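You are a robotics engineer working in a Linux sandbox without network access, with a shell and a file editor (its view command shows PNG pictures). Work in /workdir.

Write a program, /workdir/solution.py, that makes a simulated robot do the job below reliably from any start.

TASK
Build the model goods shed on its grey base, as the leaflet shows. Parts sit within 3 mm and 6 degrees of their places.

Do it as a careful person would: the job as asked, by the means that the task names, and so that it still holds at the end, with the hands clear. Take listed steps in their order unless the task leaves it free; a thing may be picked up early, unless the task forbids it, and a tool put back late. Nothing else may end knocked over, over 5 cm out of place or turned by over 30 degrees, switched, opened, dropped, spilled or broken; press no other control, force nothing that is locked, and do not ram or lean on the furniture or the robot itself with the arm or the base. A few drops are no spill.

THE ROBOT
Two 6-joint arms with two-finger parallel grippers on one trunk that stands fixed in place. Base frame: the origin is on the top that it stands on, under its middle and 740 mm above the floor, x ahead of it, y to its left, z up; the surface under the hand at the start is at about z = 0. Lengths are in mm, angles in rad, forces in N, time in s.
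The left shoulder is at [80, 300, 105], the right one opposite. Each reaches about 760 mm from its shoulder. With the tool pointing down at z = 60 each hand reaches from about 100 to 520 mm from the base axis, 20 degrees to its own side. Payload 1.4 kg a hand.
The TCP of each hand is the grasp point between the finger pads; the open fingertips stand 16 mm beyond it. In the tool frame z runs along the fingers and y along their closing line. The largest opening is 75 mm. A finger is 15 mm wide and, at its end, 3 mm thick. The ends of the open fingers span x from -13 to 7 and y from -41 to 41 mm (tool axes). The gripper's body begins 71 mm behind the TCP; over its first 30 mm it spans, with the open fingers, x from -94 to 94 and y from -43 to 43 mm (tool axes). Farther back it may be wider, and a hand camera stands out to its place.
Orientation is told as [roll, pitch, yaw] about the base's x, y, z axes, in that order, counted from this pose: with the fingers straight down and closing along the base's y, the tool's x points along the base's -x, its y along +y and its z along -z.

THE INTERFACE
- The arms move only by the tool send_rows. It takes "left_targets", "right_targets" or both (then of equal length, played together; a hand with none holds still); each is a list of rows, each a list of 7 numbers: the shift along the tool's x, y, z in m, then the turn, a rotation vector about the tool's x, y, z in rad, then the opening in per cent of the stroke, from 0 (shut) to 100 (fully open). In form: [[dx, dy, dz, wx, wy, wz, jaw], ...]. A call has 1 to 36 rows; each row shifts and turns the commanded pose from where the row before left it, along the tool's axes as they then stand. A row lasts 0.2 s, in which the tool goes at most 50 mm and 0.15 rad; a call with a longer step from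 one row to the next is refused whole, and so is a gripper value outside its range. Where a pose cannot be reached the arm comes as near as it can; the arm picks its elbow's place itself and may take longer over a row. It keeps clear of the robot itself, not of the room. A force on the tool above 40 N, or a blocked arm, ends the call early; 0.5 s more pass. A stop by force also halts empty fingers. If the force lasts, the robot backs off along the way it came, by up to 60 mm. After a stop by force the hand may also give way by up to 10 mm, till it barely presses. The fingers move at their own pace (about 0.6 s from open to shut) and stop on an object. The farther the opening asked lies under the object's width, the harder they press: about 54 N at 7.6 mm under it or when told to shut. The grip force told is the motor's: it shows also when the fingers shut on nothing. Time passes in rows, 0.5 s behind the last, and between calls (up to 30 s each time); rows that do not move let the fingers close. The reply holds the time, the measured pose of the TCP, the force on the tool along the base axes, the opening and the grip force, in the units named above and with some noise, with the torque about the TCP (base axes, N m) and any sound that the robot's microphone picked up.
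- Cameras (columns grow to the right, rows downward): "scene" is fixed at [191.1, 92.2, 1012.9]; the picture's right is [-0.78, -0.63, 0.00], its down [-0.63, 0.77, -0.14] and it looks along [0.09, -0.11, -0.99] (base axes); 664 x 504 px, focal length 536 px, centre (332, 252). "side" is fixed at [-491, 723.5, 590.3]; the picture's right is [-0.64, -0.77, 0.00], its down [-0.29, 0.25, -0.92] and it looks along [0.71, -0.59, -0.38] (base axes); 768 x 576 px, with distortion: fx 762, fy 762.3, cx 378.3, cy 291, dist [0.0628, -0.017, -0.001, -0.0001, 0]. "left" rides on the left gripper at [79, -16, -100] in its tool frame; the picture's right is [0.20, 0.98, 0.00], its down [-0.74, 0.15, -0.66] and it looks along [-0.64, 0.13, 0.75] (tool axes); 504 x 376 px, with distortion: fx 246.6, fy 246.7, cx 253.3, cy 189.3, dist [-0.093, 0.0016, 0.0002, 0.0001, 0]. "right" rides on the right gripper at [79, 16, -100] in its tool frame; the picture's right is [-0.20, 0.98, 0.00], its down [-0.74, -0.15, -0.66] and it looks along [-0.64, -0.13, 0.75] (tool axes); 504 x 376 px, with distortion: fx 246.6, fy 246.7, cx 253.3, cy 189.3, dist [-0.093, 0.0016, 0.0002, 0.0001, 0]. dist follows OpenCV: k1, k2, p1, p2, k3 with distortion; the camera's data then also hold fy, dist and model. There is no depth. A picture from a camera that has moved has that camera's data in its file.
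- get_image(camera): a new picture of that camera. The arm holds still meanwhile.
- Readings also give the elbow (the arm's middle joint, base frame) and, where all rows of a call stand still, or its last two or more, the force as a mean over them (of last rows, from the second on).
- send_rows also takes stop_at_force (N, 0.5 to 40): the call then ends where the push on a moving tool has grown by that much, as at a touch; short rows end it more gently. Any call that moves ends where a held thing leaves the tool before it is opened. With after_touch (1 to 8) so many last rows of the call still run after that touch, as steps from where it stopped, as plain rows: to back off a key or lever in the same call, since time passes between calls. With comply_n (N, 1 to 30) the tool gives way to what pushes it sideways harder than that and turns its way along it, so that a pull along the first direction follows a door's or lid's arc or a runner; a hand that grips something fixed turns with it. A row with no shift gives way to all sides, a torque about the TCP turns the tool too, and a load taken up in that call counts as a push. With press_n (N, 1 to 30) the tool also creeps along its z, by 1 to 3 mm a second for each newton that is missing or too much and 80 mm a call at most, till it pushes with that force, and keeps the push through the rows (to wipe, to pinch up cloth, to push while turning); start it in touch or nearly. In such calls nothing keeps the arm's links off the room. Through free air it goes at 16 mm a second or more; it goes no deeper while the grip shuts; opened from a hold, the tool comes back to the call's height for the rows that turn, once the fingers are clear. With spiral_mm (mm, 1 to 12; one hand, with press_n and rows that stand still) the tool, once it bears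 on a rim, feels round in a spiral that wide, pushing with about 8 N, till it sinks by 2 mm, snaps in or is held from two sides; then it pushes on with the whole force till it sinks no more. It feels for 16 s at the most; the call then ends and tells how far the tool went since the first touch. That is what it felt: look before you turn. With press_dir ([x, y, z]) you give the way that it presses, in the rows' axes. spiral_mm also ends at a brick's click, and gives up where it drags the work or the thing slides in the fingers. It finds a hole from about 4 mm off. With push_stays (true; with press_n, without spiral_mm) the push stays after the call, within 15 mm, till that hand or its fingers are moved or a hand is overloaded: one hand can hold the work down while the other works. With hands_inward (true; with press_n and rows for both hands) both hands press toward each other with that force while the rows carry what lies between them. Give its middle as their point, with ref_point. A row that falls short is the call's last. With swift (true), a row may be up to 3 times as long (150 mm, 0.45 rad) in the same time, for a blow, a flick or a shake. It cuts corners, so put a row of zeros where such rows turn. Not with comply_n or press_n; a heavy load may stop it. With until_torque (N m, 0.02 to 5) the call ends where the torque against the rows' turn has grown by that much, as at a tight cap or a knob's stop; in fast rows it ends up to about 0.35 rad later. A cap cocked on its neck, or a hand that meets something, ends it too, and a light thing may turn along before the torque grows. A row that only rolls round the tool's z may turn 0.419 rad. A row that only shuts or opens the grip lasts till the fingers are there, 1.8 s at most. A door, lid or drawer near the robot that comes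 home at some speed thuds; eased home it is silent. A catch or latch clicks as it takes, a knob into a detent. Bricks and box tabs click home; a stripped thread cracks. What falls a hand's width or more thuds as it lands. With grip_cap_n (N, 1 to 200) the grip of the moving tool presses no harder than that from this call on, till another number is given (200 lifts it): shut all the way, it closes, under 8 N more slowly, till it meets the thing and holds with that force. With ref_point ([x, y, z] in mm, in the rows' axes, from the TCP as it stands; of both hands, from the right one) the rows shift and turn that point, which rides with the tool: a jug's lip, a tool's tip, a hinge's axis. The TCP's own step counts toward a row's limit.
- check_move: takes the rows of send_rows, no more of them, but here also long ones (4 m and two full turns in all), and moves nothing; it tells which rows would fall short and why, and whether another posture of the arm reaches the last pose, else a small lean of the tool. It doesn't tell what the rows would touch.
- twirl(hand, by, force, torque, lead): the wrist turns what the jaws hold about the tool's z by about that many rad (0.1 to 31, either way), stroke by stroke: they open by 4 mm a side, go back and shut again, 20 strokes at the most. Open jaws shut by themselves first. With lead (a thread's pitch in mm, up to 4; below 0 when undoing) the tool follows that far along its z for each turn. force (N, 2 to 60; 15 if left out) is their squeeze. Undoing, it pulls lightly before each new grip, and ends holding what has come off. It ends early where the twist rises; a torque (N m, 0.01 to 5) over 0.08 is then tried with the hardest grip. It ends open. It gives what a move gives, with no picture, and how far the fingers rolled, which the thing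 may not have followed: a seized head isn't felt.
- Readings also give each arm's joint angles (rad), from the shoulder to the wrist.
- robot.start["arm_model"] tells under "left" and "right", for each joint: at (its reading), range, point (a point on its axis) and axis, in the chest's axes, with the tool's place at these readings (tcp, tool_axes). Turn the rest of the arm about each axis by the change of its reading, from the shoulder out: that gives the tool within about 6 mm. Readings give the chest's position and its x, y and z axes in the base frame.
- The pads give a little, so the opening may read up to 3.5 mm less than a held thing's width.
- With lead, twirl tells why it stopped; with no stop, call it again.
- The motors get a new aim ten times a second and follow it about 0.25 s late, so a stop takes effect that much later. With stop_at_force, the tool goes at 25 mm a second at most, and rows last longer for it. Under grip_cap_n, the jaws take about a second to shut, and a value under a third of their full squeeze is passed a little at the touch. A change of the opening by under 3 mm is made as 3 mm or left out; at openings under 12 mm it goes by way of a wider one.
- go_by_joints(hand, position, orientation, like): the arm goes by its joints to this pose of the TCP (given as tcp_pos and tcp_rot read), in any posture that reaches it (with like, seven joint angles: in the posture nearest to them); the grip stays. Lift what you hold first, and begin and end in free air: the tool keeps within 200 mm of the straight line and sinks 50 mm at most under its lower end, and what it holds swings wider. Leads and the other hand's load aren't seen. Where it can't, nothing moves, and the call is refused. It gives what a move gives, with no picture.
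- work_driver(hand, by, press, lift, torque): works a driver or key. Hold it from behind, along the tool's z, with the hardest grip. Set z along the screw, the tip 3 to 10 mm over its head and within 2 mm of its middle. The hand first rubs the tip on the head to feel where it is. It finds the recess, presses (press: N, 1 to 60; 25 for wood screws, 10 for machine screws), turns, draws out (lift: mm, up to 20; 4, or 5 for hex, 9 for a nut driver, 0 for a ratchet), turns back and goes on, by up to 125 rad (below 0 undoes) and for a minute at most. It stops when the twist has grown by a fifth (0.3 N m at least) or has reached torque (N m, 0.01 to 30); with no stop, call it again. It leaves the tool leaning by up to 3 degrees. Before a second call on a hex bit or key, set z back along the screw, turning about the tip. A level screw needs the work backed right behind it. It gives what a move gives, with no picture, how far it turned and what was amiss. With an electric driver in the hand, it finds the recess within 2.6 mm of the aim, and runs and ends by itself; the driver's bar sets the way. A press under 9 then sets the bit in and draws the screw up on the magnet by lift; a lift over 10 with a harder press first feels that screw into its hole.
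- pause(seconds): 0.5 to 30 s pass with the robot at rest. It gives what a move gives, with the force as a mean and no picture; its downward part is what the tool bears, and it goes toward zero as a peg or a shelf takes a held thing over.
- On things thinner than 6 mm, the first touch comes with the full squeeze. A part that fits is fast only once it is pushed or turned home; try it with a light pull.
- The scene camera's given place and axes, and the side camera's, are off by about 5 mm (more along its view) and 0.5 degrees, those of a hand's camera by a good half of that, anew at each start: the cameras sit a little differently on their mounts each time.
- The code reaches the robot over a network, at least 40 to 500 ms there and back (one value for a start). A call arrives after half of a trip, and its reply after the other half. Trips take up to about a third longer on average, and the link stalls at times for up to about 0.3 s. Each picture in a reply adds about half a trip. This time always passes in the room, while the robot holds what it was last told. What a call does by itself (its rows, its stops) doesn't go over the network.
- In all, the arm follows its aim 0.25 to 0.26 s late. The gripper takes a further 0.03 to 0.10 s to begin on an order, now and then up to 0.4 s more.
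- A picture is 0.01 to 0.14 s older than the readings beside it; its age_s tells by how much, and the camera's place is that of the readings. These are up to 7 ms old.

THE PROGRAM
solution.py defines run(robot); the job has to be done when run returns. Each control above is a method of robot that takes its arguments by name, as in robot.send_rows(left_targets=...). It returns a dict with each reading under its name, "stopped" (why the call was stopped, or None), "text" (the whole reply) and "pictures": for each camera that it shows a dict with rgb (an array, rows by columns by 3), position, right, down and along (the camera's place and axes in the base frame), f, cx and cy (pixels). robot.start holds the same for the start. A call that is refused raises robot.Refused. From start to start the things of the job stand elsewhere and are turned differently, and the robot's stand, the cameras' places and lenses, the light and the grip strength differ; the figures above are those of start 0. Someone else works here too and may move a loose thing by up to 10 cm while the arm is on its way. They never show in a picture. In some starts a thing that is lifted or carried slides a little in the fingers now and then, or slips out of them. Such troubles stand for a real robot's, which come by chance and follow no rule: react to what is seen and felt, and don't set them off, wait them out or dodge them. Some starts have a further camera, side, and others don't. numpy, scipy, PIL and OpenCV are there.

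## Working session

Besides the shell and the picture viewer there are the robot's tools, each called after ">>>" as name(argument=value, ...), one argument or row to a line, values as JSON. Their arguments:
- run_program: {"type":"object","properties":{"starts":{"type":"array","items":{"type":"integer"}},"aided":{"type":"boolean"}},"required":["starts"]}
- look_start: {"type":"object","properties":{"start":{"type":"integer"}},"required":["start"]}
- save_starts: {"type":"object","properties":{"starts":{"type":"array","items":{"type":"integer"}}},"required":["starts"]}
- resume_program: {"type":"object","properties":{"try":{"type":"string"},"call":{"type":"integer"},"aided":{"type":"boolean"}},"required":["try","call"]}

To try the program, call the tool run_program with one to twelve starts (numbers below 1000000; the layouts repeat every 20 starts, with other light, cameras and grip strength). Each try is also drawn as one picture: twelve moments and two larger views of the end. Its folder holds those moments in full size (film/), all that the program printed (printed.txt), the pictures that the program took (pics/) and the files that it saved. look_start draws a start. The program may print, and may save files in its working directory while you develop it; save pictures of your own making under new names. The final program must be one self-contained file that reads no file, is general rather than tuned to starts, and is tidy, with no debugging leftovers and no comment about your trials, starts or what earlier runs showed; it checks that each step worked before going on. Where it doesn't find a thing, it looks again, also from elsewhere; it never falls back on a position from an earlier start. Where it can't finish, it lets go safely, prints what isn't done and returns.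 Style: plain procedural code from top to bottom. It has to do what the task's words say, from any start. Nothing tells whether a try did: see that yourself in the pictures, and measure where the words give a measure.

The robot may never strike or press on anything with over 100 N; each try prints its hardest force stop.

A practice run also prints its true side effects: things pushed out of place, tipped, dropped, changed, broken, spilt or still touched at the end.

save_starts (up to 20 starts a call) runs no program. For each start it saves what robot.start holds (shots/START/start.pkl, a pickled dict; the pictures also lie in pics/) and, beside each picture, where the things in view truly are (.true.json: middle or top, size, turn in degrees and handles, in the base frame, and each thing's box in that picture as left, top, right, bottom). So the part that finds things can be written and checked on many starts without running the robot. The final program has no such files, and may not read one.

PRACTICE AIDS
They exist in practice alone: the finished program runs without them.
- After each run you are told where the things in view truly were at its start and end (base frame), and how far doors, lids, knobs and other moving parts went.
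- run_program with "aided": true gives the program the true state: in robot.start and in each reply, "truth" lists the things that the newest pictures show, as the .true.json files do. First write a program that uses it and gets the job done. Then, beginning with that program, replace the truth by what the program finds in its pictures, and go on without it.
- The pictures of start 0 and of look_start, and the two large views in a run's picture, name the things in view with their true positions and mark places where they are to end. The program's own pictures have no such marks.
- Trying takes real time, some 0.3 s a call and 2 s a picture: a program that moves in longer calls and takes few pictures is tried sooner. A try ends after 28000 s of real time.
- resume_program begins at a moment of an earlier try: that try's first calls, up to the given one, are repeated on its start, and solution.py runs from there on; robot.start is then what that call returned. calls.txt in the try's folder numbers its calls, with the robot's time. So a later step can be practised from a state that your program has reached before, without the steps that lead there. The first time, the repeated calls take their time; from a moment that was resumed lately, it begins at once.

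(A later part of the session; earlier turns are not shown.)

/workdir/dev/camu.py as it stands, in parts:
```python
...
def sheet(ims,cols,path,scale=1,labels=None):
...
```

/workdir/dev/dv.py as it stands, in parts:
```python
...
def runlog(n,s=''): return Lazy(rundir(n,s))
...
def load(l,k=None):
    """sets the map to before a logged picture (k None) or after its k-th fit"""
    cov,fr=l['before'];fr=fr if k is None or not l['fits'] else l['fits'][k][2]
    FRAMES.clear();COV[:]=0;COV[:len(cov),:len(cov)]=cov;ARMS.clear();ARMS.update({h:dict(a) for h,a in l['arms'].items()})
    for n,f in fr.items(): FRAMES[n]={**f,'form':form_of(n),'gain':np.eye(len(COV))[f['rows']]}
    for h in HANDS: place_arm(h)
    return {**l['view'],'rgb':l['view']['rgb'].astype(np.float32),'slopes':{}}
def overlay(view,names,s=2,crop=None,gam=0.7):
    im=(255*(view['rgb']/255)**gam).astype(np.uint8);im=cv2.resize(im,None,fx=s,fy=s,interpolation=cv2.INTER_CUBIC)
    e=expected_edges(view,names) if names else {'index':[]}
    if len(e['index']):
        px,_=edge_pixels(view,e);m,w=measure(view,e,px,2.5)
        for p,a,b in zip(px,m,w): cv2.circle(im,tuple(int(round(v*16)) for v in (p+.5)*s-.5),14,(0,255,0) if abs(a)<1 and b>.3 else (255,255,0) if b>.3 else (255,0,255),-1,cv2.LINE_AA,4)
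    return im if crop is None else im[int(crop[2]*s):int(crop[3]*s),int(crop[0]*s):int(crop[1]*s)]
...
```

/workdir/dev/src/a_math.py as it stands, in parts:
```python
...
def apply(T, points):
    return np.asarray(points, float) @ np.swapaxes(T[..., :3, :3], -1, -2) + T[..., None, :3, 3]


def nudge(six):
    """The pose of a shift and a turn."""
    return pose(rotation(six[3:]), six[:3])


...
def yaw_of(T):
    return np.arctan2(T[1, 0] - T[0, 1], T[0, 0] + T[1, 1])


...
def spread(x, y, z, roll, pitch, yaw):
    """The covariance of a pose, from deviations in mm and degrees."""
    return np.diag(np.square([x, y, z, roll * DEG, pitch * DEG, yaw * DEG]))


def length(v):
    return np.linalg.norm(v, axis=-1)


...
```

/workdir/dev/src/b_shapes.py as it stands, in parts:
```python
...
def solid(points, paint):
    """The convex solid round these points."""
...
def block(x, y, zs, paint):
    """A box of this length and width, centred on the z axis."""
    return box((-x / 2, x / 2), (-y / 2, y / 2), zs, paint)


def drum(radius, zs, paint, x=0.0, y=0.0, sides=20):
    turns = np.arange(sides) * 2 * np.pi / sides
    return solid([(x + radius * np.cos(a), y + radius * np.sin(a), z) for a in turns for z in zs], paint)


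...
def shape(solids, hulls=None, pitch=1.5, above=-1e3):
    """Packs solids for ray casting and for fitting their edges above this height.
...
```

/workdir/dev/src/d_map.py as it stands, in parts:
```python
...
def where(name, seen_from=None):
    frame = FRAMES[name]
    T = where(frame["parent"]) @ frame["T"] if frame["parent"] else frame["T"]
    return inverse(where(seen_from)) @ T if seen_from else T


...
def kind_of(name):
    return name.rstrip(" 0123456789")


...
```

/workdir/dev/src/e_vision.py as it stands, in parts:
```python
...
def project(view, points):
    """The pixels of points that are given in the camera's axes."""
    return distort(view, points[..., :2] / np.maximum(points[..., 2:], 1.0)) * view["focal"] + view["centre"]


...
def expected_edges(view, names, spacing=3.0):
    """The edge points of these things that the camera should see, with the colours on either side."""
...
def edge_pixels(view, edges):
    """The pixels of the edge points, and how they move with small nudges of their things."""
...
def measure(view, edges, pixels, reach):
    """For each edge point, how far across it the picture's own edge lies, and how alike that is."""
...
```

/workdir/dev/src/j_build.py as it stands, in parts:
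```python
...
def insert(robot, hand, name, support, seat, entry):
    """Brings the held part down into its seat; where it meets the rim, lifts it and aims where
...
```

View /workdir/v/a.png

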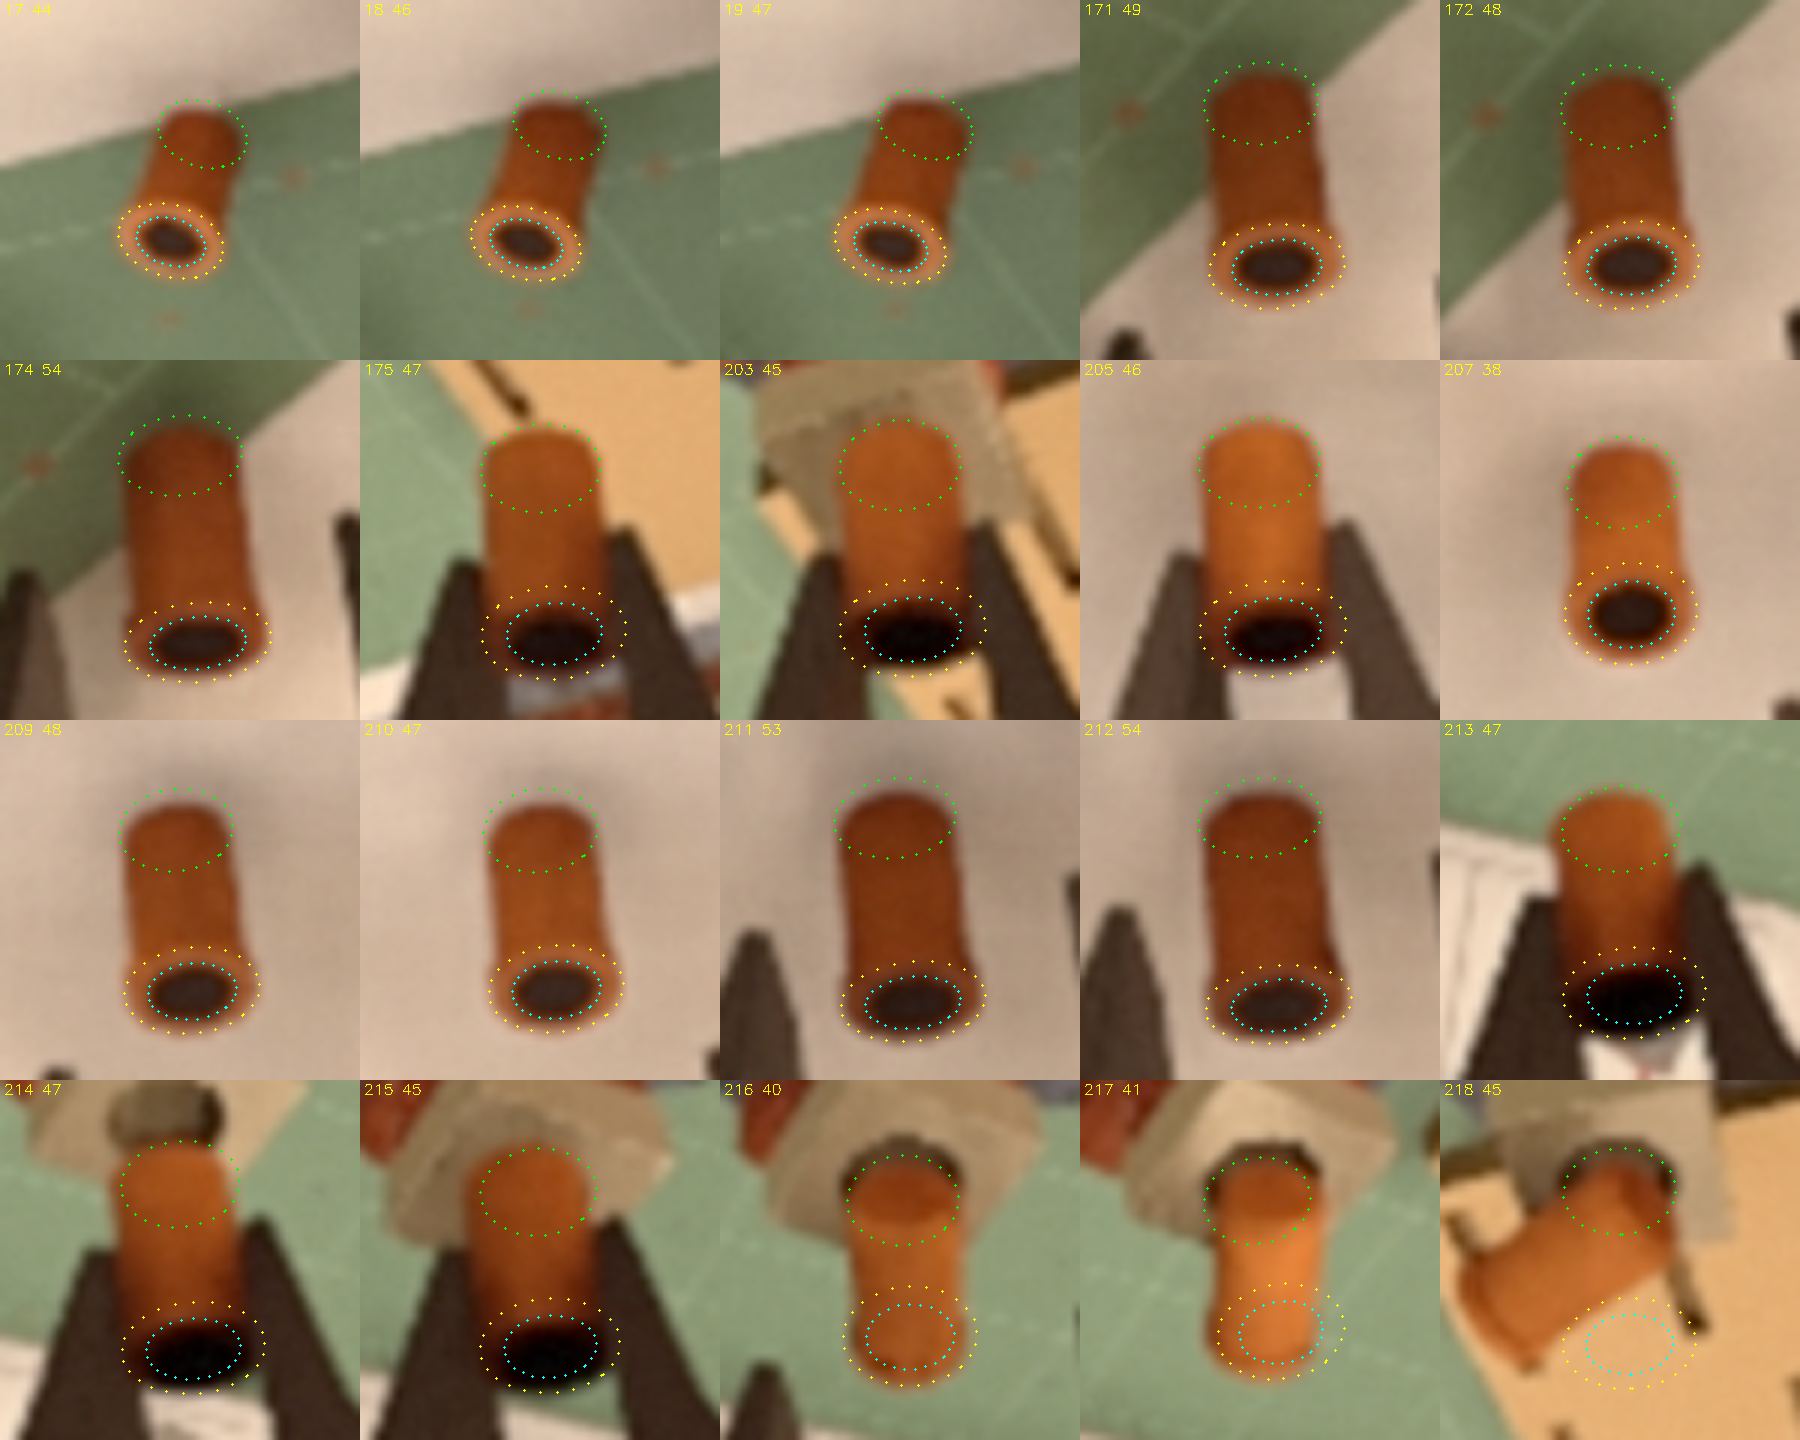

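```bash
cd /workdir/dev; cat shp.py; echo ------; cat slide.py; echo; sed -n 1,60p bundle.py
```

```text
from dv import *
import re
from scipy.spatial import cKDTree
TPL=open('/workdir/dev/parts.tpl').read()
PAR={k:float(v) for k,v in re.findall(r'<(\w+)=(-?[\d.]+)>',TPL)}
if os.path.exists('/workdir/dev/par2.json'): PAR.update({k:v for k,v in json.load(open('/workdir/dev/par2.json')).items() if k in PAR})
def text(P,nd=4): return re.sub(r'<(\w+)(=-?[\d.]+)?>',lambda m:'%g'%round(P[m[1]],nd),TPL)
import dv
_cache={}
def forms(P):
    g=dict(vars(dv));sh=g['shape'];so=g['solid']
    def solid_(points,paint):
        k=(np.array(points,float).tobytes(),paint)
        if k not in _cache: _cache[k]=so(points,paint)
        return _cache[k]
    def shape_(solids,hulls=None,pitch=1.5):
        k=(tuple(id(s) for s in solids),pitch)
        if k not in _cache: _cache[k]=sh(solids,hulls,pitch)
        return _cache[k]
    dv.solid=solid_;g['solid']=solid_;g['shape']=shape_
    exec(text(P),g);dv.solid=so
    return {**g['FORMS'],'finger -1':g['FINGERS'][-1],'finger 1':g['FINGERS'][1]}
def use(F):
    FORMS.update({k:v for k,v in F.items() if 'finger' not in k});FINGERS.update({-1:F['finger -1'],1:F['finger 1']})
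def key(n): return n.split(' ',1)[1] if 'finger' in n else kind_of(n)
def save():
    json.dump(PAR,open('/workdir/dev/par2.json','w'));open('/workdir/dev/src/c_parts.py','w').write(text(PAR,1))
def setup(item,W):
    """a map of its own for one view: things at W, the camera free"""
    FRAMES.clear();COV[:]=0
    put('cam',item['C'],spread(*item.get('sig',(2,2,2,.6,.6,.6))))
    for n,T in W.items(): put(n,T,np.zeros((6,6)),form=form_of(n))
    for n,T in item['riders'].items(): put(n,T,spread(*item.get('rs',{}).get(n,(.5,.5,.5,.3,.3,.3))),'cam',form=form_of(n))
    return {**item['view'],'camera':'cam','rgb':item['view']['rgb'].astype(np.float32),'slopes':{}}
def item_of(l,k=-1):
    v=load(l,k);cam=v['camera']
    return dict(view=l['view'],C=where(cam),riders={n:where(n,cam) for n in things() if l['hand'] in lineage(n)}),{n:where(n) for n in scenery()}
def bundle(groups,pars,iters=3,reach=(3.5,2.5,2.5),sig=2.,quiet=False):
    """groups: (items, W, free) with free: name -> deviations"""
    dv.place_arm=lambda h:None
    for it in range(iters):
        F=forms(PAR);use(F);D={}
        for p in pars:
            G=forms({**PAR,p:PAR[p]+0.05})
            for k in F:
                if G[k] is not F[k]:
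                    _,j=cKDTree(np.c_[G[k]['strewn'][:,:3],10*np.abs(G[k]['strewn'][:,3:6])]).query(np.c_[F[k]['strewn'][:,:3],10*np.abs(F[k]['strewn'][:,3:6])])
                    d=G[k]['strewn'][:,:3][j]-F[k]['strewn'][:,:3];w=G[k]['strewn'][:,3:6][j];d-=w*(d*w).sum(1)[:,None];d[length(d)>0.3]=0;D[p,k]=d/0.05
        trees={k:cKDTree(F[k]['strewn'][:,:3]) for k in F};cols={}
        for gi,(items,W,free) in enumerate(groups):
            for t in free: cols[gi,t]=len(pars)+6*len(cols)
        n=len(pars)+6*len(cols);H=np.zeros((n,n));b=np.zeros(n);H[:len(pars),:len(pars)]=np.eye(len(pars))/sig**2;tot=[];stat={}
        for gi,(items,W,free) in enumerate(groups):
            for t in free:
                s=slice(cols[gi,t],cols[gi,t]+6);I=np.linalg.inv(spread(*free[t][1]));H[s,s]+=I;b[s]-=I@offset(free[t][0],W[t])
            for item in items:
                v=setup(item,W);own=['cam',*item['riders']];prior={o:FRAMES[o]['T'].copy() for o in own};pc={o:COV[FRAMES[o]['rows'],FRAMES[o]['rows']].copy() for o in own}
                for o,T in item.get('state',{}).items(): FRAMES[o]['T']=T
                names=[x for x in things() if x not in item.get('skip',())];rc=reach[min(it,len(reach)-1)];e=expected_edges(v,names)
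                if not len(e['index']): continue
                px,mv=edge_pixels(v,e);m,w=measure(v,e,px,rc);J=np.einsum('nc,nck->nk',e['across'],mv);Js=np.zeros((len(m),n))
                Jall=J@np.concatenate([rates(x,'cam') for x in names]);Jo=np.concatenate([Jall[:,FRAMES[o]['rows']] for o in own],1)
                for i,nm in enumerate(names):
                    s=np.flatnonzero(e['index']==i)
                    if not len(s): continue
                    g=J[s,6*i:6*i+3];j=trees[key(nm)].query(e['points'][s])[1]
                    for q,p in enumerate(pars):
                        if (p,key(nm)) in D: Js[s,q]=(g*D[p,key(nm)][j]).sum(1)
                    if nm in free: Js[s,cols[gi,nm]:cols[gi,nm]+6]=J[s,6*i:6*i+6]
                    stat.setdefault(key(nm),[]).append((np.abs(m[s])<1)&(w[s]>.3))
                Wt=w**2/(1+(m/(rc*0.4))**2)**2/0.6**2
                A=(Jo.T*Wt)@Jo;ro=Jo.T@(Wt*m)
                for k,o in enumerate(own):
                    I=np.linalg.inv(pc[o]);A[6*k:6*k+6,6*k:6*k+6]+=I;ro[6*k:6*k+6]-=I@offset(prior[o],FRAMES[o]['T'])
                B=(Js.T*Wt)@Jo;Ai=np.linalg.inv(A);H+=(Js.T*Wt)@Js-B@Ai@B.T;b+=Js.T@(Wt*m)-B@Ai@ro;tot.append(np.abs(m[w>.3]))
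                item['back']=(Ai,B,ro,{o:FRAMES[o]['T'] for o in own})
        x=np.linalg.solve(H,b);sd=np.sqrt(np.diag(np.linalg.inv(H)))
        for q,p in enumerate(pars): PAR[p]=round(float(PAR[p]+x[q]),3)
        for gi,(items,W,free) in enumerate(groups):
            for t in free: W[t]=W[t]@nudge(x[cols[gi,t]:cols[gi,t]+6])
            for item in items:
                if 'back' in item:
                    Ai,B,ro,Ts=item.pop('back');y=Ai@(ro-B.T@x);item['state']={o:T@nudge(y[6*k:6*k+6]) for k,(o,T) in enumerate(Ts.items())}
        tot=np.concatenate(tot);print('it',it,'median miss',np.median(tot).round(3),len(tot),flush=True)
    use(forms(PAR))
    if not quiet:
        print(' '.join(f'{p}={PAR[p]:.2f}({sd[q]:.2f})' for q,p in enumerate(pars)));print({k:round(float(np.concatenate(s).mean()),2) for k,s in stat.items()})
def enter(item,W):
    v=setup(item,W)
    for o,T in item.get('state',{}).items(): FRAMES[o]['T']=T
    return v
def crop_on(v,P,r=70,s=2,names=None):
    c=project(v,apply(inverse(where(v['camera'])),[P]))[0].astype(int);im=overlay(v,things() if names is None else names,s)
    return cv2.copyMakeBorder(im,*[int(r*s)]*4,cv2.BORDER_CONSTANT)[int(c[1]*s):int((c[1]+2*r)*s),int(c[0]*s):int((c[0]+2*r)*s)]
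use(forms(PAR))
def cast2(C,directions,names):
    count=len(directions);falling=directions@C[2,:3]
    depth=np.where(falling<-1e-3,(-0.3-C[2,3])/np.minimum(falling,-1e-3),1e4)
    owner,paint,normal=np.full(count,-1),np.zeros(count,int),np.tile([0,0,1.],(count,1))
    for index,name in enumerate(names):
        form,T=FRAMES[name]["form"],where(name);local=inverse(T)@C
        origin,ways=local[:3,3],directions@local[:3,:3].T+1e-9
        a,b=(form["low"]-0.1-origin)/ways,(form["high"]+0.1-origin)/ways
        enter,leave=np.minimum(a,b).max(1),np.maximum(a,b).min(1);near=np.flatnonzero((enter<leave)&(leave>0)&(enter<depth))
        if not len(near): continue
        normals=form["planes"][...,:3];rate=(ways[near]@normals.reshape(-1,3).T).reshape(len(near),*normals.shape[:2])+1e-12
        reach=-(normals@origin+form["planes"][...,3])/rate;entering=np.where(rate<0,reach,-1e9);enter=entering.max(2)
        enter[(enter>np.where(rate>0,reach,1e9).min(2))|(enter<0)]=1e9
        first,each=enter.argmin(1),np.arange(len(near));hit=enter[each,first]<depth[near];face,chosen=entering[each,first].argmax(1)[hit],near[hit]
        depth[chosen],owner[chosen]=enter[each,first][hit],index;paint[chosen]=form["paints"][first[hit]];normal[chosen]=normals[first[hit],face]@T[:3,:3].T
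    return depth,owner,paint,normal
def patches(v,step=2):
    """mean colour of each visible face: thing, paint, normal, camera-axes normal, ray facing, count, colour, depth"""
    C=where(v['camera']);px=np.mgrid[0:v['size'][1]:step,0:v['size'][0]:step][::-1].transpose(1,2,0).astype(float);d=rays(v,px.reshape(-1,2));names=things()
    depth,owner,paint,normal=cast2(C,d,names);lab=np.unique(np.c_[owner,paint,(normal*4).round()],axis=0,return_inverse=True)[1].reshape(px.shape[:2]).astype(np.float32)
    k=np.ones((3,3),np.uint8);pure=(cv2.erode(lab,k)==cv2.dilate(lab,k)).ravel();col=v['rgb'][::step,::step].reshape(-1,3);out=[];P=apply(C,d*depth[:,None])
    for l in np.unique(lab):
        s=np.flatnonzero((lab.ravel()==l)&pure&(depth<(450 if C[2,3]<600 else 2000))&((owner>=0)|((P[:,0]>100)&(P[:,0]<420)&(np.abs(P[:,1])<230))))
        if len(s)>=3: out.append((names[owner[s[0]]] if owner[s[0]]>=0 else 'table',PAINT_NAMES[paint[s[0]]],normal[s[0]],normal[s[0]]@C[:3,:3],-float(unit(d[s].mean(0))@(normal[s[0]]@C[:3,:3])),len(s),np.median(col[s],0) if PAINT_NAMES[paint[s[0]]] in('table','mat') else col[s].mean(0),float(depth[s].mean())))
    return out
------
"""pretends slides in logged pictures of held parts and sees whether check_grip finds the part again"""
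from dv import *
import dv
dv.say=lambda *a:None
R=np.random.default_rng(0);res={}
runs=[tuple(a.split(':')) for a in sys.argv[1:]]
for n,s in runs:
    L=runlog(int(n),s);seen=set()
    for i,l in enumerate(L):
        h=l['hand'];held=l['arms'][h]['held'] if h in HANDS else None
        if not held or not l['fits'] or held in seen or (s=='141' and n=='22' and held=='partition'): continue
        seen.add(held)
        if kind_of(held)=='post' and held not in('post 1','post 4'): continue
        v=load(l);loosen(h+' grip',CREEP);dv._fit(v,[held]);ref=where(held,h)
        for d,a in((0,0),(3,2),(5,-4),(8,5),(10,-6),(12,0),(14,8)):
            v=load(l);G=FRAMES[h+' grip'];G['T']=G['T']@turn('y',-a*DEG)@at(*where(h+' grip')[2,:3]*d)
            t=time.time();check_grip(v,h);e=offset(ref,where(held,h));res.setdefault(kind_of(held),[]).append((d,length(e[:3]),length(e[3:])/DEG,length(doubt(held,h)[:3]),time.time()-t))
for k,a in res.items():
    a=np.array(a);print(f'{k:10}',len(a),'bad>2:',(a[:,1]>2).sum(),'median',np.median(a[:,1:],0).round(2),'by slide',[int((a[a[:,0]==d,1]>2).sum()) for d in np.unique(a[:,0])],'worst',a[:,1].max().round(1))

from lab import *
from scipy.spatial import cKDTree
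def bundle(items,K,pars,things_free,iters=4,reach=(4,3,2.5,2.5),verbose=True,sig=3.):
    """items: dicts with setup() -> view, names, own (free frame names), state kept in item['state']"""
    for it in range(iters):
        F=forms(PAR)
        for n,k in K.items():
            if n in FRAMES: FRAMES[n]['form']=F[k]
        kinds=set(K.values());D={}
        for p in pars:
            G=forms({**PAR,p:PAR[p]+0.05},kinds)
            for k in kinds:
                if G[k]['planes'].shape!=F[k]['planes'].shape or np.abs(G[k]['planes']-F[k]['planes']).max()>1e-9:
                    a=np.c_[F[k]['points'],10*np.abs(F[k]['ways'])];_,j=cKDTree(np.c_[G[k]['points'],10*np.abs(G[k]['ways'])]).query(a)
                    d=G[k]['points'][j]-F[k]['points'];w=G[k]['ways'][j];d-=w*(d*w).sum(1)[:,None];d[np.linalg.norm(d,axis=1)>0.3]=0;D[p,k]=d/0.05
        trees={k:cKDTree(F[k]['points']) for k in kinds}
        n=len(pars)+6*len(things_free);H=np.eye(n)*0;b=np.zeros(n);H[:len(pars),:len(pars)]=np.eye(len(pars))/sig**2;tot=[]
        for i,t in enumerate(things_free):
            f=FRAMES[t];f.setdefault('T0',f['T'].copy());s=slice(len(pars)+6*i,len(pars)+6*i+6);I=np.linalg.inv(f['cov']);H[s,s]+=I;b[s]-=I@offset(f['T0'],f['T'])
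        for item in items:
            v,names,own=item['setup'](F);prior=[FRAMES[o]['T'].copy() for o in own]
            if 'state' in item:
                for o,T in zip(own,item['state']): FRAMES[o]['T']=T
            else: search(v,names,own[:1],np.random.default_rng(0))
            fit(v,names,own,prior);item['state']=[FRAMES[o]['T'] for o in own]
            e=expected_edges(v,names)
            if not len(e['index']): continue
            px,mv=edge_pixels(v,e,own+things_free);rc=reach[min(it,len(reach)-1)];m,w=measure(v,e,px,rc);J=np.einsum('nc,nck->nk',e['across'],mv);Jp=np.zeros((len(m),len(pars)))
            for i,nm in enumerate(names):
                s=np.flatnonzero(e['index']==i)
                if not len(s): continue
                sub={k:(x if k=='names' else x[s]) for k,x in e.items()};g=np.einsum('nc,nck->nk',sub['across'],edge_pixels(v,sub,[nm])[1])[:,:3];j=trees[K[nm]].query(sub['points'])[1]
                for q,p in enumerate(pars):
                    if (p,K[nm]) in D: Jp[s,q]=(g*D[p,K[nm]][j]).sum(1)
            W=w**2/(1+(m/(rc*0.5))**2)**2/0.6**2;no=6*len(own);Jo=J[:,:no];Js=np.c_[Jp,J[:,no:]]
            A=(Jo.T*W)@Jo;ro=Jo.T@(W*m)
            for k,o in enumerate(own):
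                I=np.linalg.inv(FRAMES[o]['cov']);A[6*k:6*k+6,6*k:6*k+6]+=I;ro[6*k:6*k+6]-=I@offset(prior[k],FRAMES[o]['T'])
            B=(Js.T*W)@Jo;Ai=np.linalg.inv(A);H+=(Js.T*W)@Js-B@Ai@B.T;b+=Js.T@(W*m)-B@Ai@ro;tot.append(np.abs(m[w>.3]))
        x=np.linalg.solve(H,b);sd=np.sqrt(np.diag(np.linalg.inv(H)))
        for q,p in enumerate(pars): PAR[p]=round(float(PAR[p]+x[q]),3)
        for i,t in enumerate(things_free): FRAMES[t]['T']=FRAMES[t]['T']@nudge(x[len(pars)+6*i:len(pars)+6*i+6])
        tot=np.concatenate(tot);print('it',it,'median miss',np.median(tot).round(3),len(tot),flush=True)
    if verbose: print(' '.join(f'{p}={PAR[p]:.2f}({sd[q]:.2f})' for q,p in enumerate(pars)))
def save(): json.dump(PAR,open('/workdir/dev/par.json','w'))
```

```bash
cd /workdir/dev; awk '/STEP/{name=$3" "$4; f=1} /grip shares|NOTE slid/{if(f){print name, $0; f=0}}' ../runs/024_start161/say.txt | cut -c1-140; cat > /tmp/s.py <<'E'
import sys; sys.path.insert(0,'/workdir/dev')
from dv import *
L=runlog(24,'161');ims=[];lab=[];seen=set()
for i in range(len(L)):
    l=L[i];h=l['hand'];held=l['arms'][h]['held'] if h in HANDS else None
    if not held or kind_of(held) in seen or kind_of(held) not in ('post','chimney','vent','barrel','pot','beam'): continue
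    seen.add(kind_of(held))
    v=load(l);T=where(held,v['camera']);p=project(v,apply(T,[(0,0,10)]))[0];s=6;x0,y0=int(p[0]-38),int(p[1]-38)
    c=(x0,x0+76,y0,y0+76);ims+=[overlay(v,[],s,c),overlay(v,[held],s,c)];lab+=[f'{i} {held}']*2
sheet(ims,4,'/workdir/v/a.png',1,lab)
E
OMP_NUM_THREADS=1 python /tmp/s.py
```

```text
post 1 [107]   grip shares [0.88 0.82 0.82 0.55 0.55] [-0.05 -0.03  0.15  0.11 -0.13  0.05]
post 2 [145]   grip shares [0.9  0.85 0.83 0.84 0.45] [-0.51 -0.08 -0.13  0.32 -0.15 -0.09]
post 3 [176]   grip shares [0.88 0.81 0.84 0.61 0.46] [-0.74 -0.03  0.15  0.02 -0.29  0.03]
post 4 [216]   grip shares [0.9  0.88 0.87 0.83 0.48] [-0.83 -0.07 -0.09  0.3  -0.15 -0.08]
post 5 [251]   NOTE slid [0.66 0.78 0.74 0.66 0.51] [ 0.67 -0.03  1.84  0.08 -0.39 -0.06]
post 6 [291]   grip shares [0.89 0.85 0.83 0.58 0.55] [-0.46 -0.08 -0.02  0.23 -0.16 -0.05]
partition left [342]   NOTE slid [0.69 0.69 0.69 0.4  0.34] [-0.66  0.06 -0.51  0.05 -0.32  0.08]
gable 1 [392]   grip shares [0.74 0.71 0.45 0.47 0.39] [-0.52  0.02 -0.2   0.02 -0.04  0.05]
gable 2 [431]   NOTE slid [0.62 0.8  0.79 0.79 0.67] [ 0.66 -0.01  3.06 -0.   -2.28  0.12]
plain left [469]   NOTE slid [0.76 0.78 0.73 0.62 0.44] [-0.66  0.06  0.19 -0.08 -0.87  0.13]
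window 1 [512]   NOTE slid [0.58 0.6  0.59 0.5  0.28] [-0.65  0.05  0.08 -0.05 -0.83  0.17]
door right [580]   NOTE slid [0.67 0.68 0.52 0.08 0.23] [-0.24 -0.02  1.23  0.05 -0.27 -0.04]
window 2 [630]   grip shares [0.6  0.58 0.57 0.54 0.3 ] [-0.09  0.    0.05 -0.   -0.03  0.11]
beam left [679]   grip shares [0.39 0.16 0.22 0.2  0.11] [ 0.13  0.07 -0.09 -0.06  0.    0.06]
roof right [721]   grip shares [0.81 0.76 0.76 0.76 0.74] [-0.11  0.02 -0.33 -0.17 -0.05 -0.  ]
chimney right [754]   grip shares [0.78 0.77 0.78 0.78 0.26] [ 0.11  0.02  0.19  0.03 -0.12  0.01]
vent right [802]   grip shares [0.7  0.63 0.59 0.49 0.47] [ 0.52 -0.01  0.25  0.02  0.02  0.01]
barrel right [836]   grip shares [ 0.   -0.05 -0.05 -0.05 -0.05] [ 0.  0.  0. -0.  0.  0.]
pot right [876]   NOTE slid [0.42 0.58 0.57 0.58 0.61] [-0.2  -0.1   2.77  0.16 -7.18 -0.05]
pot right [1063]   NOTE slid [0.26 0.31 0.31 0.29 0.29] [-0.23 -0.08  2.51  0.05 -7.07 -0.01]
```

View /workdir/v/a.png

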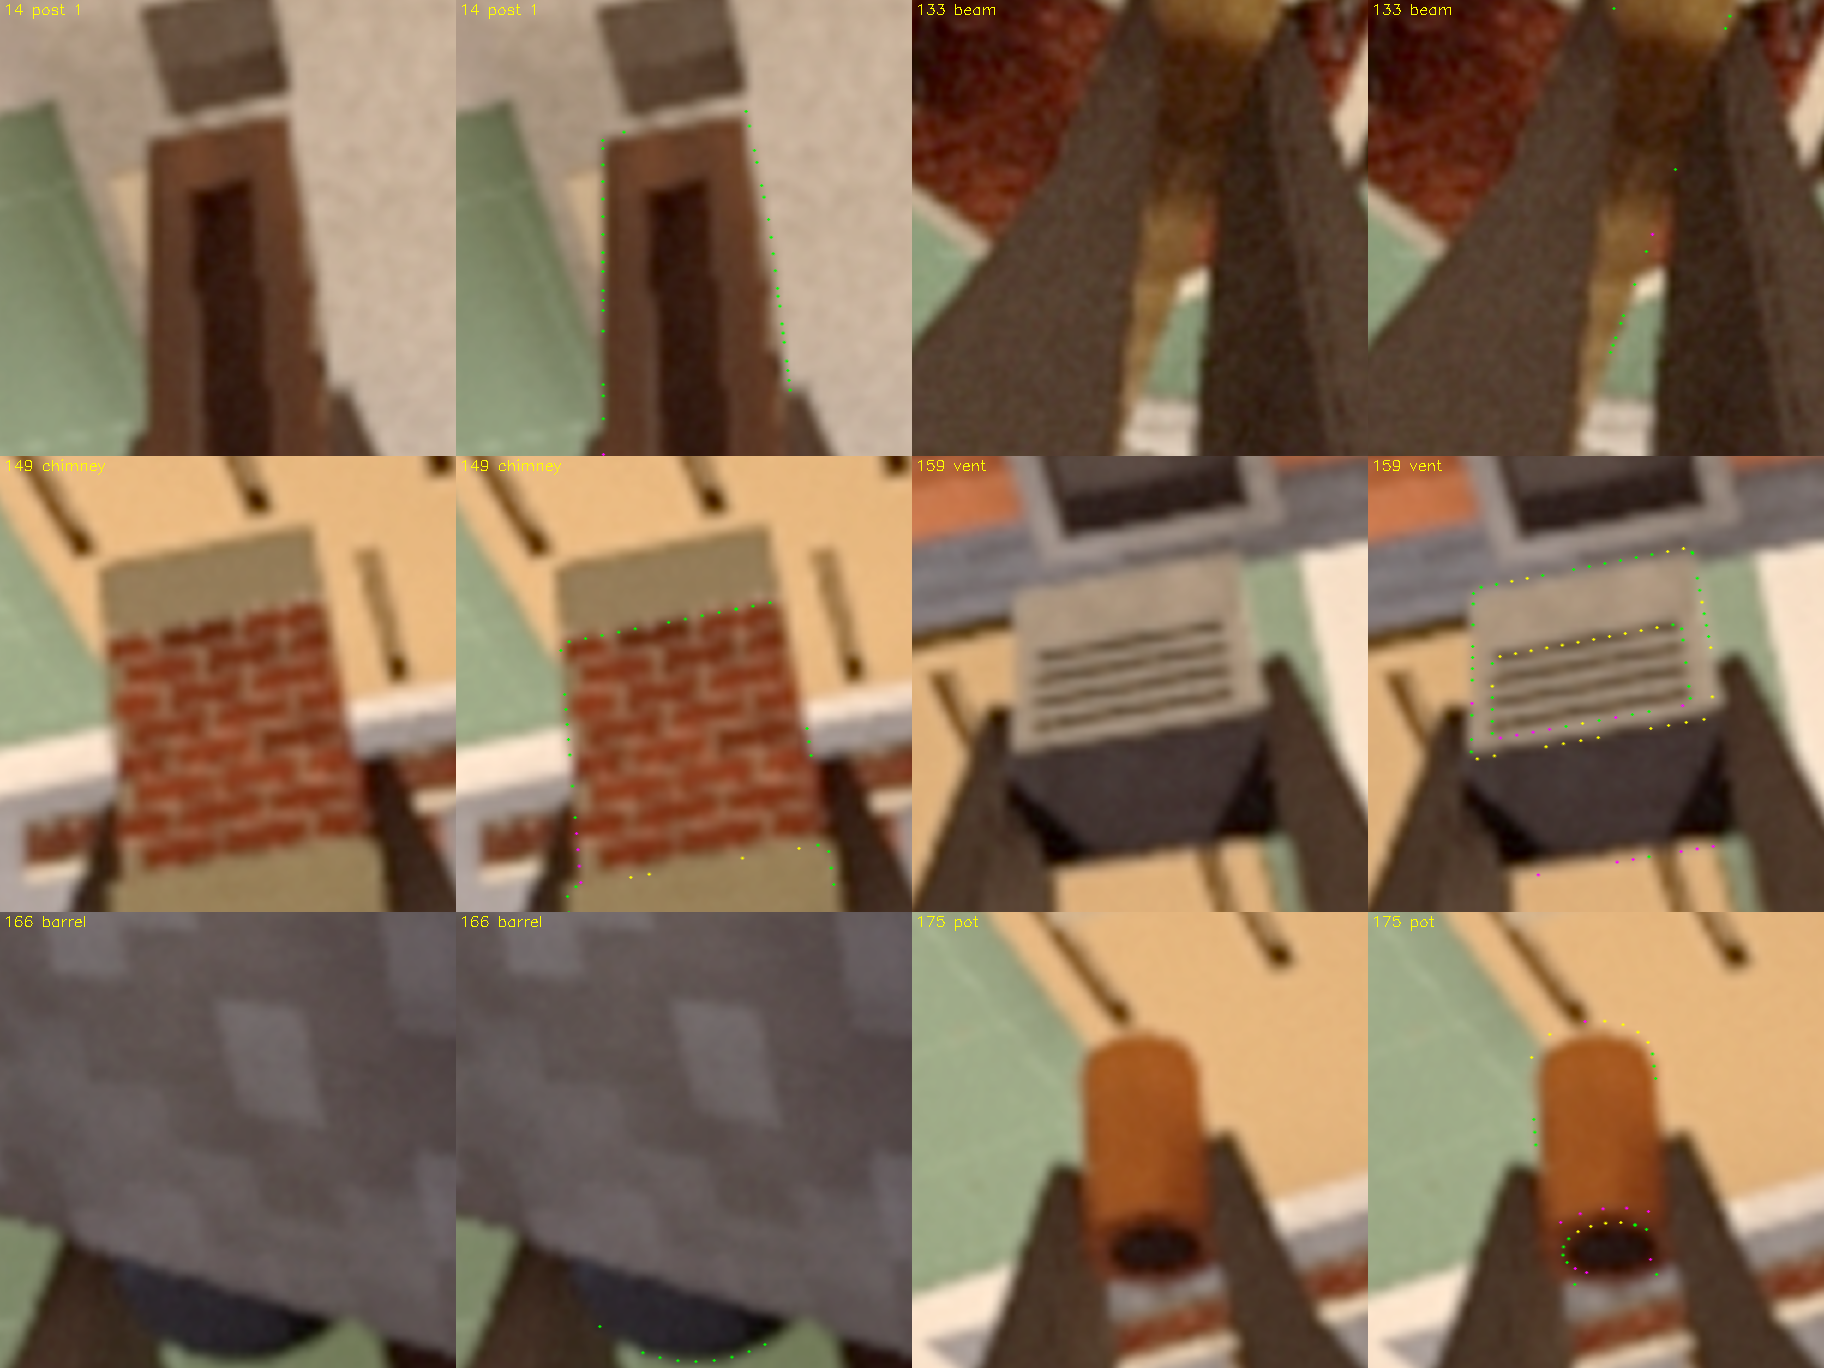

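```bash
cd /workdir/dev; cat > fitshape.py <<'E'
"""fits shape parameters of one kind to logged pictures; each picture has a free small nudge"""
from dv import *
import dv
from scipy.spatial import cKDTree
def fitshape(name,make,P,pics,pose_sig=(1,1,.1,.1,.1,.5),sig=2.,iters=4,fix=None):
    P=dict(P);keys=list(P);nud={i:np.zeros(6) for i in range(len(pics))}
    for it in range(iters):
        F=make(**P);D=[]
        for k in keys:
            G=make(**{**P,k:P[k]+.05});f=lambda S:np.c_[S['strewn'][:,:3],10*np.abs(S['strewn'][:,3:6])]
            j=cKDTree(f(G)).query(f(F))[1];d=G['strewn'][j,:3]-F['strewn'][:,:3];w=G['strewn'][j,3:6];d-=w*(d*w).sum(1)[:,None];d[length(d)>.3]=0;D.append(d/.05)
        tree=cKDTree(F['strewn'][:,:3]);H=np.eye(len(keys))/sig**2;b=np.zeros(len(keys));back=[];tot=[]
        for i,(l,k) in enumerate(pics):
            v=load(l,k);FRAMES[name]['form']=F
            if 'mat' in FRAMES: FRAMES['mat']['T']=FRAMES['mat']['T']@at(z=-.9)
            if fix: fix()
            FRAMES[name]['T']=FRAMES[name]['T']@nudge(nud[i]);e=expected_edges(v,[name],2.)
            if len(e['index'])<10: continue
            px,mv=edge_pixels(v,e);m,w=measure(v,e,px,3.5 if it<2 else 2.5);J=np.einsum('nc,nck->nk',e['across'],mv);j=tree.query(e['points'])[1]
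            Js=np.stack([(J[:,:3]*d[j]).sum(1) for d in D],1);W=w**2/(1+(m/(2 if it<2 else 1))**2)**2/.6**2;I=np.linalg.inv(spread(*pose_sig))
            A=np.linalg.inv((J.T*W)@J+I);ro=J.T@(W*m)-I@nud[i];B=(Js.T*W)@J;H+=(Js.T*W)@Js-B@A@B.T;b+=Js.T@(W*m)-B@A@ro;back.append((i,A,B,ro));tot.append(np.abs(m[w>.3]))
        x=np.linalg.solve(H,b);sd=np.sqrt(np.diag(np.linalg.inv(H)))
        for k,d in zip(keys,x): P[k]+=d
        for i,A,B,ro in back: nud[i]=nud[i]+A@(ro-B.T@x)
        print(it,len(back),np.median(np.concatenate(tot)).round(3),' '.join(f'{k}={P[k]:.2f}({s:.2f})' for k,s in zip(keys,sd)))
    return P,nud
def lathe(profile,paint,sides=20):
    t=np.arange(sides)*2*np.pi/sides
    return solid([(r*np.cos(a),r*np.sin(a),z) for r,z in profile for a in t],paint)
E
cat > /tmp/s.py <<'E'
import sys; sys.path.insert(0,'/workdir/dev')
from fitshape import *
L=runlog(24,'161')
def make(r,rf,c,H,rr,hr,rs): return shape([lathe(((rf,0),(r,c),(r,H-hr)),'clay'),drum(rr,(H-hr,H),'clay'),drum(rs,(H,H+.05),'soot')])
pics=[(L[i],-1) for i in (9,15,16,17,18,19,117,118,171,172,173,174,208,209,210,211,212)]
def fix(): FRAMES['pot']['T']=at(*where('pot')[:2,3],0,yaw_of(where('pot')))
P,nud=fitshape('pot',make,dict(r=6.1,rf=4.8,c=2,H=22,rr=6.7,hr=2.1,rs=4.4),pics,fix=fix,iters=6)
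ims=[]
for i in (3,8,10,11,13,16):
    v=load(*pics[i]);FRAMES['pot']['form']=make(**P);fix();FRAMES['mat']['T']=FRAMES['mat']['T']@at(z=-.9);FRAMES['pot']['T']=FRAMES['pot']['T']@nudge(nud[i]);p=project(v,apply(where('pot',v['camera']),[(0,0,11)]))[0].astype(int)
    ims.append(overlay(v,['pot'],8,(p[0]-28,p[0]+28,p[1]-30,p[1]+30)))
for i in (216,218):
    v=load(L[i],-1);p=project(v,apply(where('pot',v['camera']),[(0,0,11)]))[0].astype(int);ims.append(overlay(v,[],8,(p[0]-34,p[0]+22,p[1]-30,p[1]+30)))
sheet(ims,4,'/workdir/v/a.png',1,list(range(8)))
E
OMP_NUM_THREADS=1 python /tmp/s.py
```

```text
0 17 0.153 r=6.08(0.03) rf=4.98(0.18) c=1.38(0.23) H=21.82(0.16) rr=6.70(0.05) hr=2.13(0.80) rs=4.22(0.06)
1 17 0.118 r=6.07(0.03) rf=4.87(0.19) c=1.29(0.20) H=21.85(0.15) rr=6.71(0.05) hr=2.11(0.80) rs=4.20(0.06)
2 17 0.111 r=6.06(0.03) rf=4.67(0.24) c=1.40(0.21) H=21.93(0.16) rr=6.71(0.05) hr=2.07(0.80) rs=4.20(0.06)
3 17 0.109 r=6.06(0.03) rf=4.56(0.29) c=1.45(0.22) H=21.97(0.17) rr=6.71(0.05) hr=2.03(0.80) rs=4.20(0.06)
4 17 0.11 r=6.06(0.03) rf=4.51(0.28) c=1.48(0.21) H=21.99(0.16) rr=6.71(0.05) hr=2.03(2.00) rs=4.20(0.06)
5 17 0.107 r=6.06(0.03) rf=4.50(0.30) c=1.48(0.21) H=21.99(0.17) rr=6.70(0.05) hr=2.03(2.00) rs=4.20(0.06)
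```

View /workdir/v/a.png

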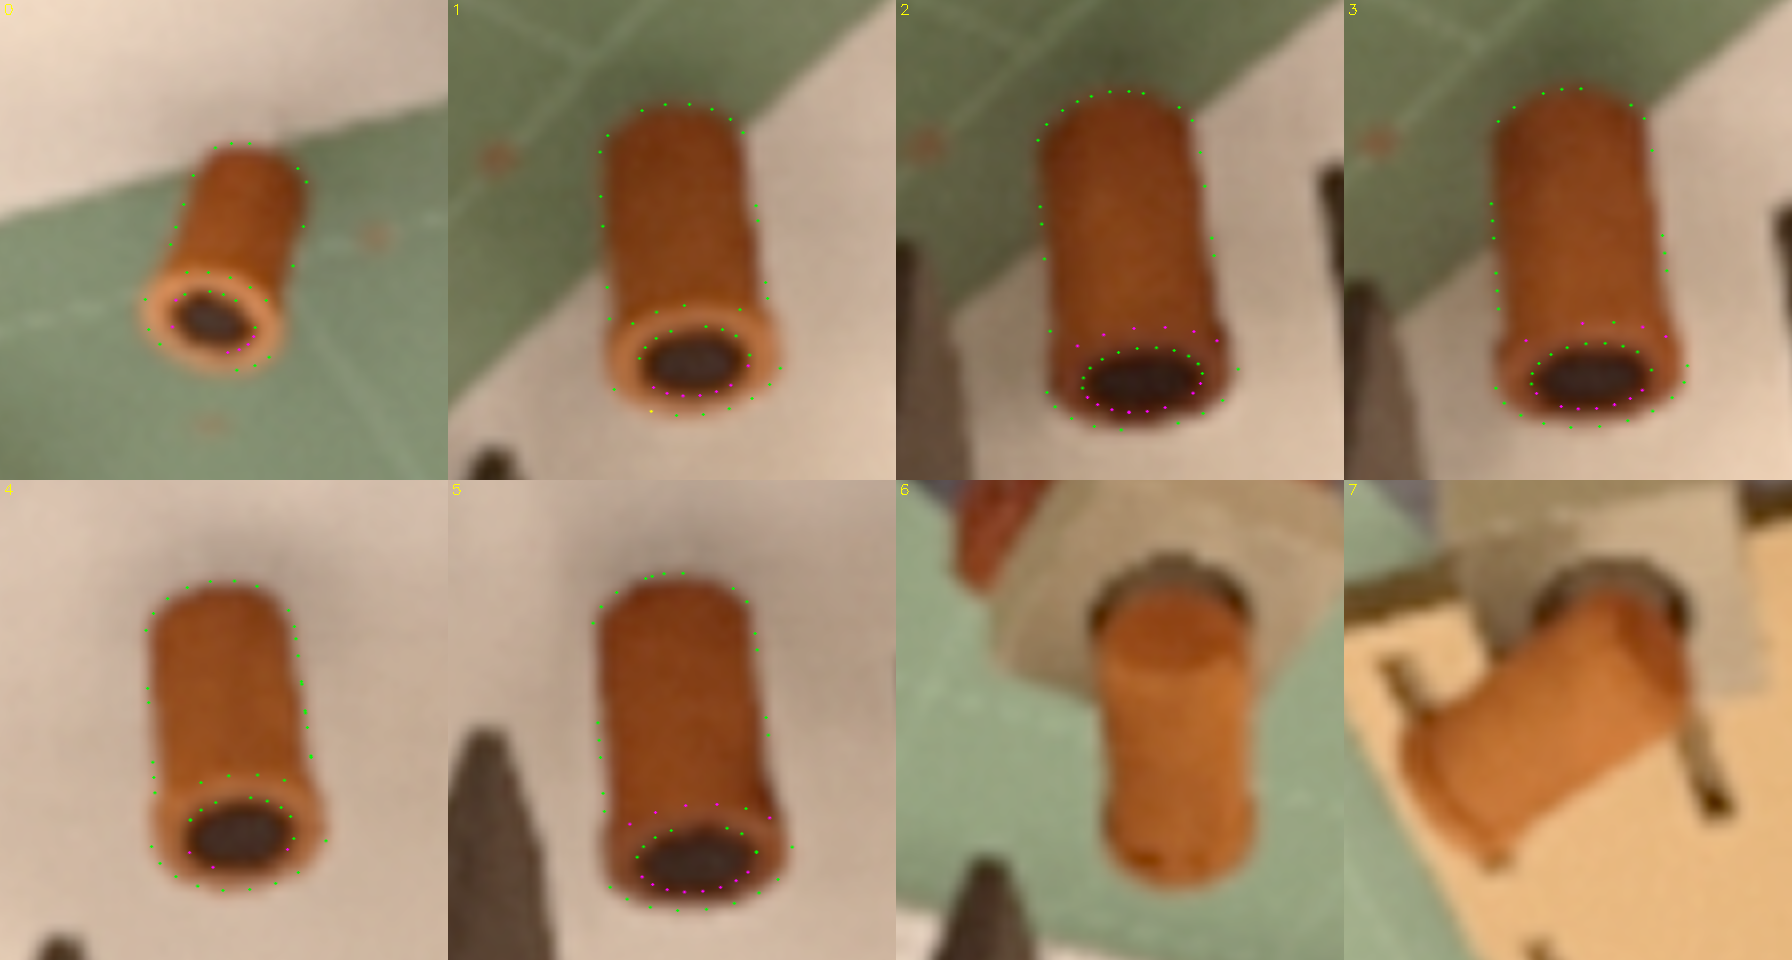

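```bash
cd /workdir/dev; cat > /tmp/s.py <<'E'
import sys; sys.path.insert(0,'/workdir/dev')
from fitshape import *
L=runlog(24,'161')
def sel(name,dmax=230):
    out=[]
    for i in range(len(L)):
        l=L[i]
        if l['hand']=='scene' or not l['fits']: continue
        v=load(l,-1)
        if not FRAMES[name]['sure'] or FRAMES[name]['parent']: continue
        P=apply(where(name,v['camera']),[(0,0,11)])[0];p=project(v,P[None])[0]
        if (p>35).all() and (p<v['size']-35).all() and 20<P[2] and length(P)<dmax: out.append((l,-1))
    return out
def taper(x,y,c,z1,paint): return solid([(a*(x/2-d),b*(y/2-d),z) for d,z in((abs(c),0),(0,abs(c)),(0,z1)) for a in(-1,1) for b in(-1,1)],paint)
M={'barrel':(lambda r,c,H: shape([lathe(((r-abs(c),0),(r,abs(c)),(r,H)),'blue')]),dict(r=10.7,c=.7,H=29)),
'chimney':(lambda w,c,z1,w2,z2,w3,H,rf: shape([taper(w,w,c,z1,'cream'),block(w2,w2,(z1,z2),'brick'),block(w3,w3,(z2,H),'cream'),drum(rf,(H,H+.05),'flue')]),dict(w=19.7,c=.7,z1=8.5,w2=19.8,z2=32.6,w3=21.8,H=41.3,rf=6.4)),
'vent':(lambda x,y,c,H,px,p0,p1,lx,ly,rx,rz: shape([taper(x,y,c,H,'zinc'),block(px,y+.1,(p0,p1),'pane'),solid([(a*u,b*v,z) for u,v,z in((lx,ly,H),(rx,0,rz)) for a in(-1,1) for b in(-1,1)],'lid')]),dict(x=22,y=14.3,c=.7,H=25,px=18.1,p0=10.8,p1=21.6,lx=12.4,ly=8.5,rx=6,rz=31.4))}
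ims=[]
for name,(make,P) in M.items():
    pics=sel(name);print(name,len(pics))
    def fix(): FRAMES[name]['T']=at(*where(name)[:2,3],0,yaw_of(where(name)))
    P,nud=fitshape(name,make,P,pics,fix=fix,iters=5,pose_sig=(1,1,.1,.1,.1,1.5))
    d=[length(load(*p) and where(name,p[0]['hand']+' camera')[:3,3]) for p in pics];o=np.argsort(d)
    for i in (o[0],o[2],o[4],o[len(o)*2//3]):
        v=load(*pics[i]);FRAMES[name]['form']=make(**P);fix();FRAMES['mat']['T']=FRAMES['mat']['T']@at(z=-.9);FRAMES[name]['T']=FRAMES[name]['T']@nudge(nud[i]);p=project(v,apply(where(name,v['camera']),[(0,0,17)]))[0].astype(int).clip(45,None)
        ims.append(overlay(v,[name],5,(p[0]-45,p[0]+45,p[1]-45,p[1]+45)))
sheet(ims,4,'/workdir/v/a.png',1,list(range(12)))
E
OMP_NUM_THREADS=1 python /tmp/s.py
```

```text
barrel 3
0 3 0.431 r=10.87(0.08) c=1.10(0.83) H=29.15(0.64)
1 3 0.138 r=10.87(0.08) c=1.31(0.82) H=29.24(0.64)
2 3 0.135 r=10.88(0.08) c=1.45(0.82) H=29.28(0.64)
3 3 0.135 r=10.88(0.08) c=1.50(0.82) H=29.31(0.64)
4 3 0.134 r=10.88(0.08) c=1.52(0.82) H=29.32(0.64)Traceback (most recent call last):
  File "/tmp/s.py", line 24, in <module>
    for i in (o[0],o[2],o[4],o[len(o)*2//3]):
                        ~^^^
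IndexError: index 4 is out of bounds for axis 0 with size 3
```

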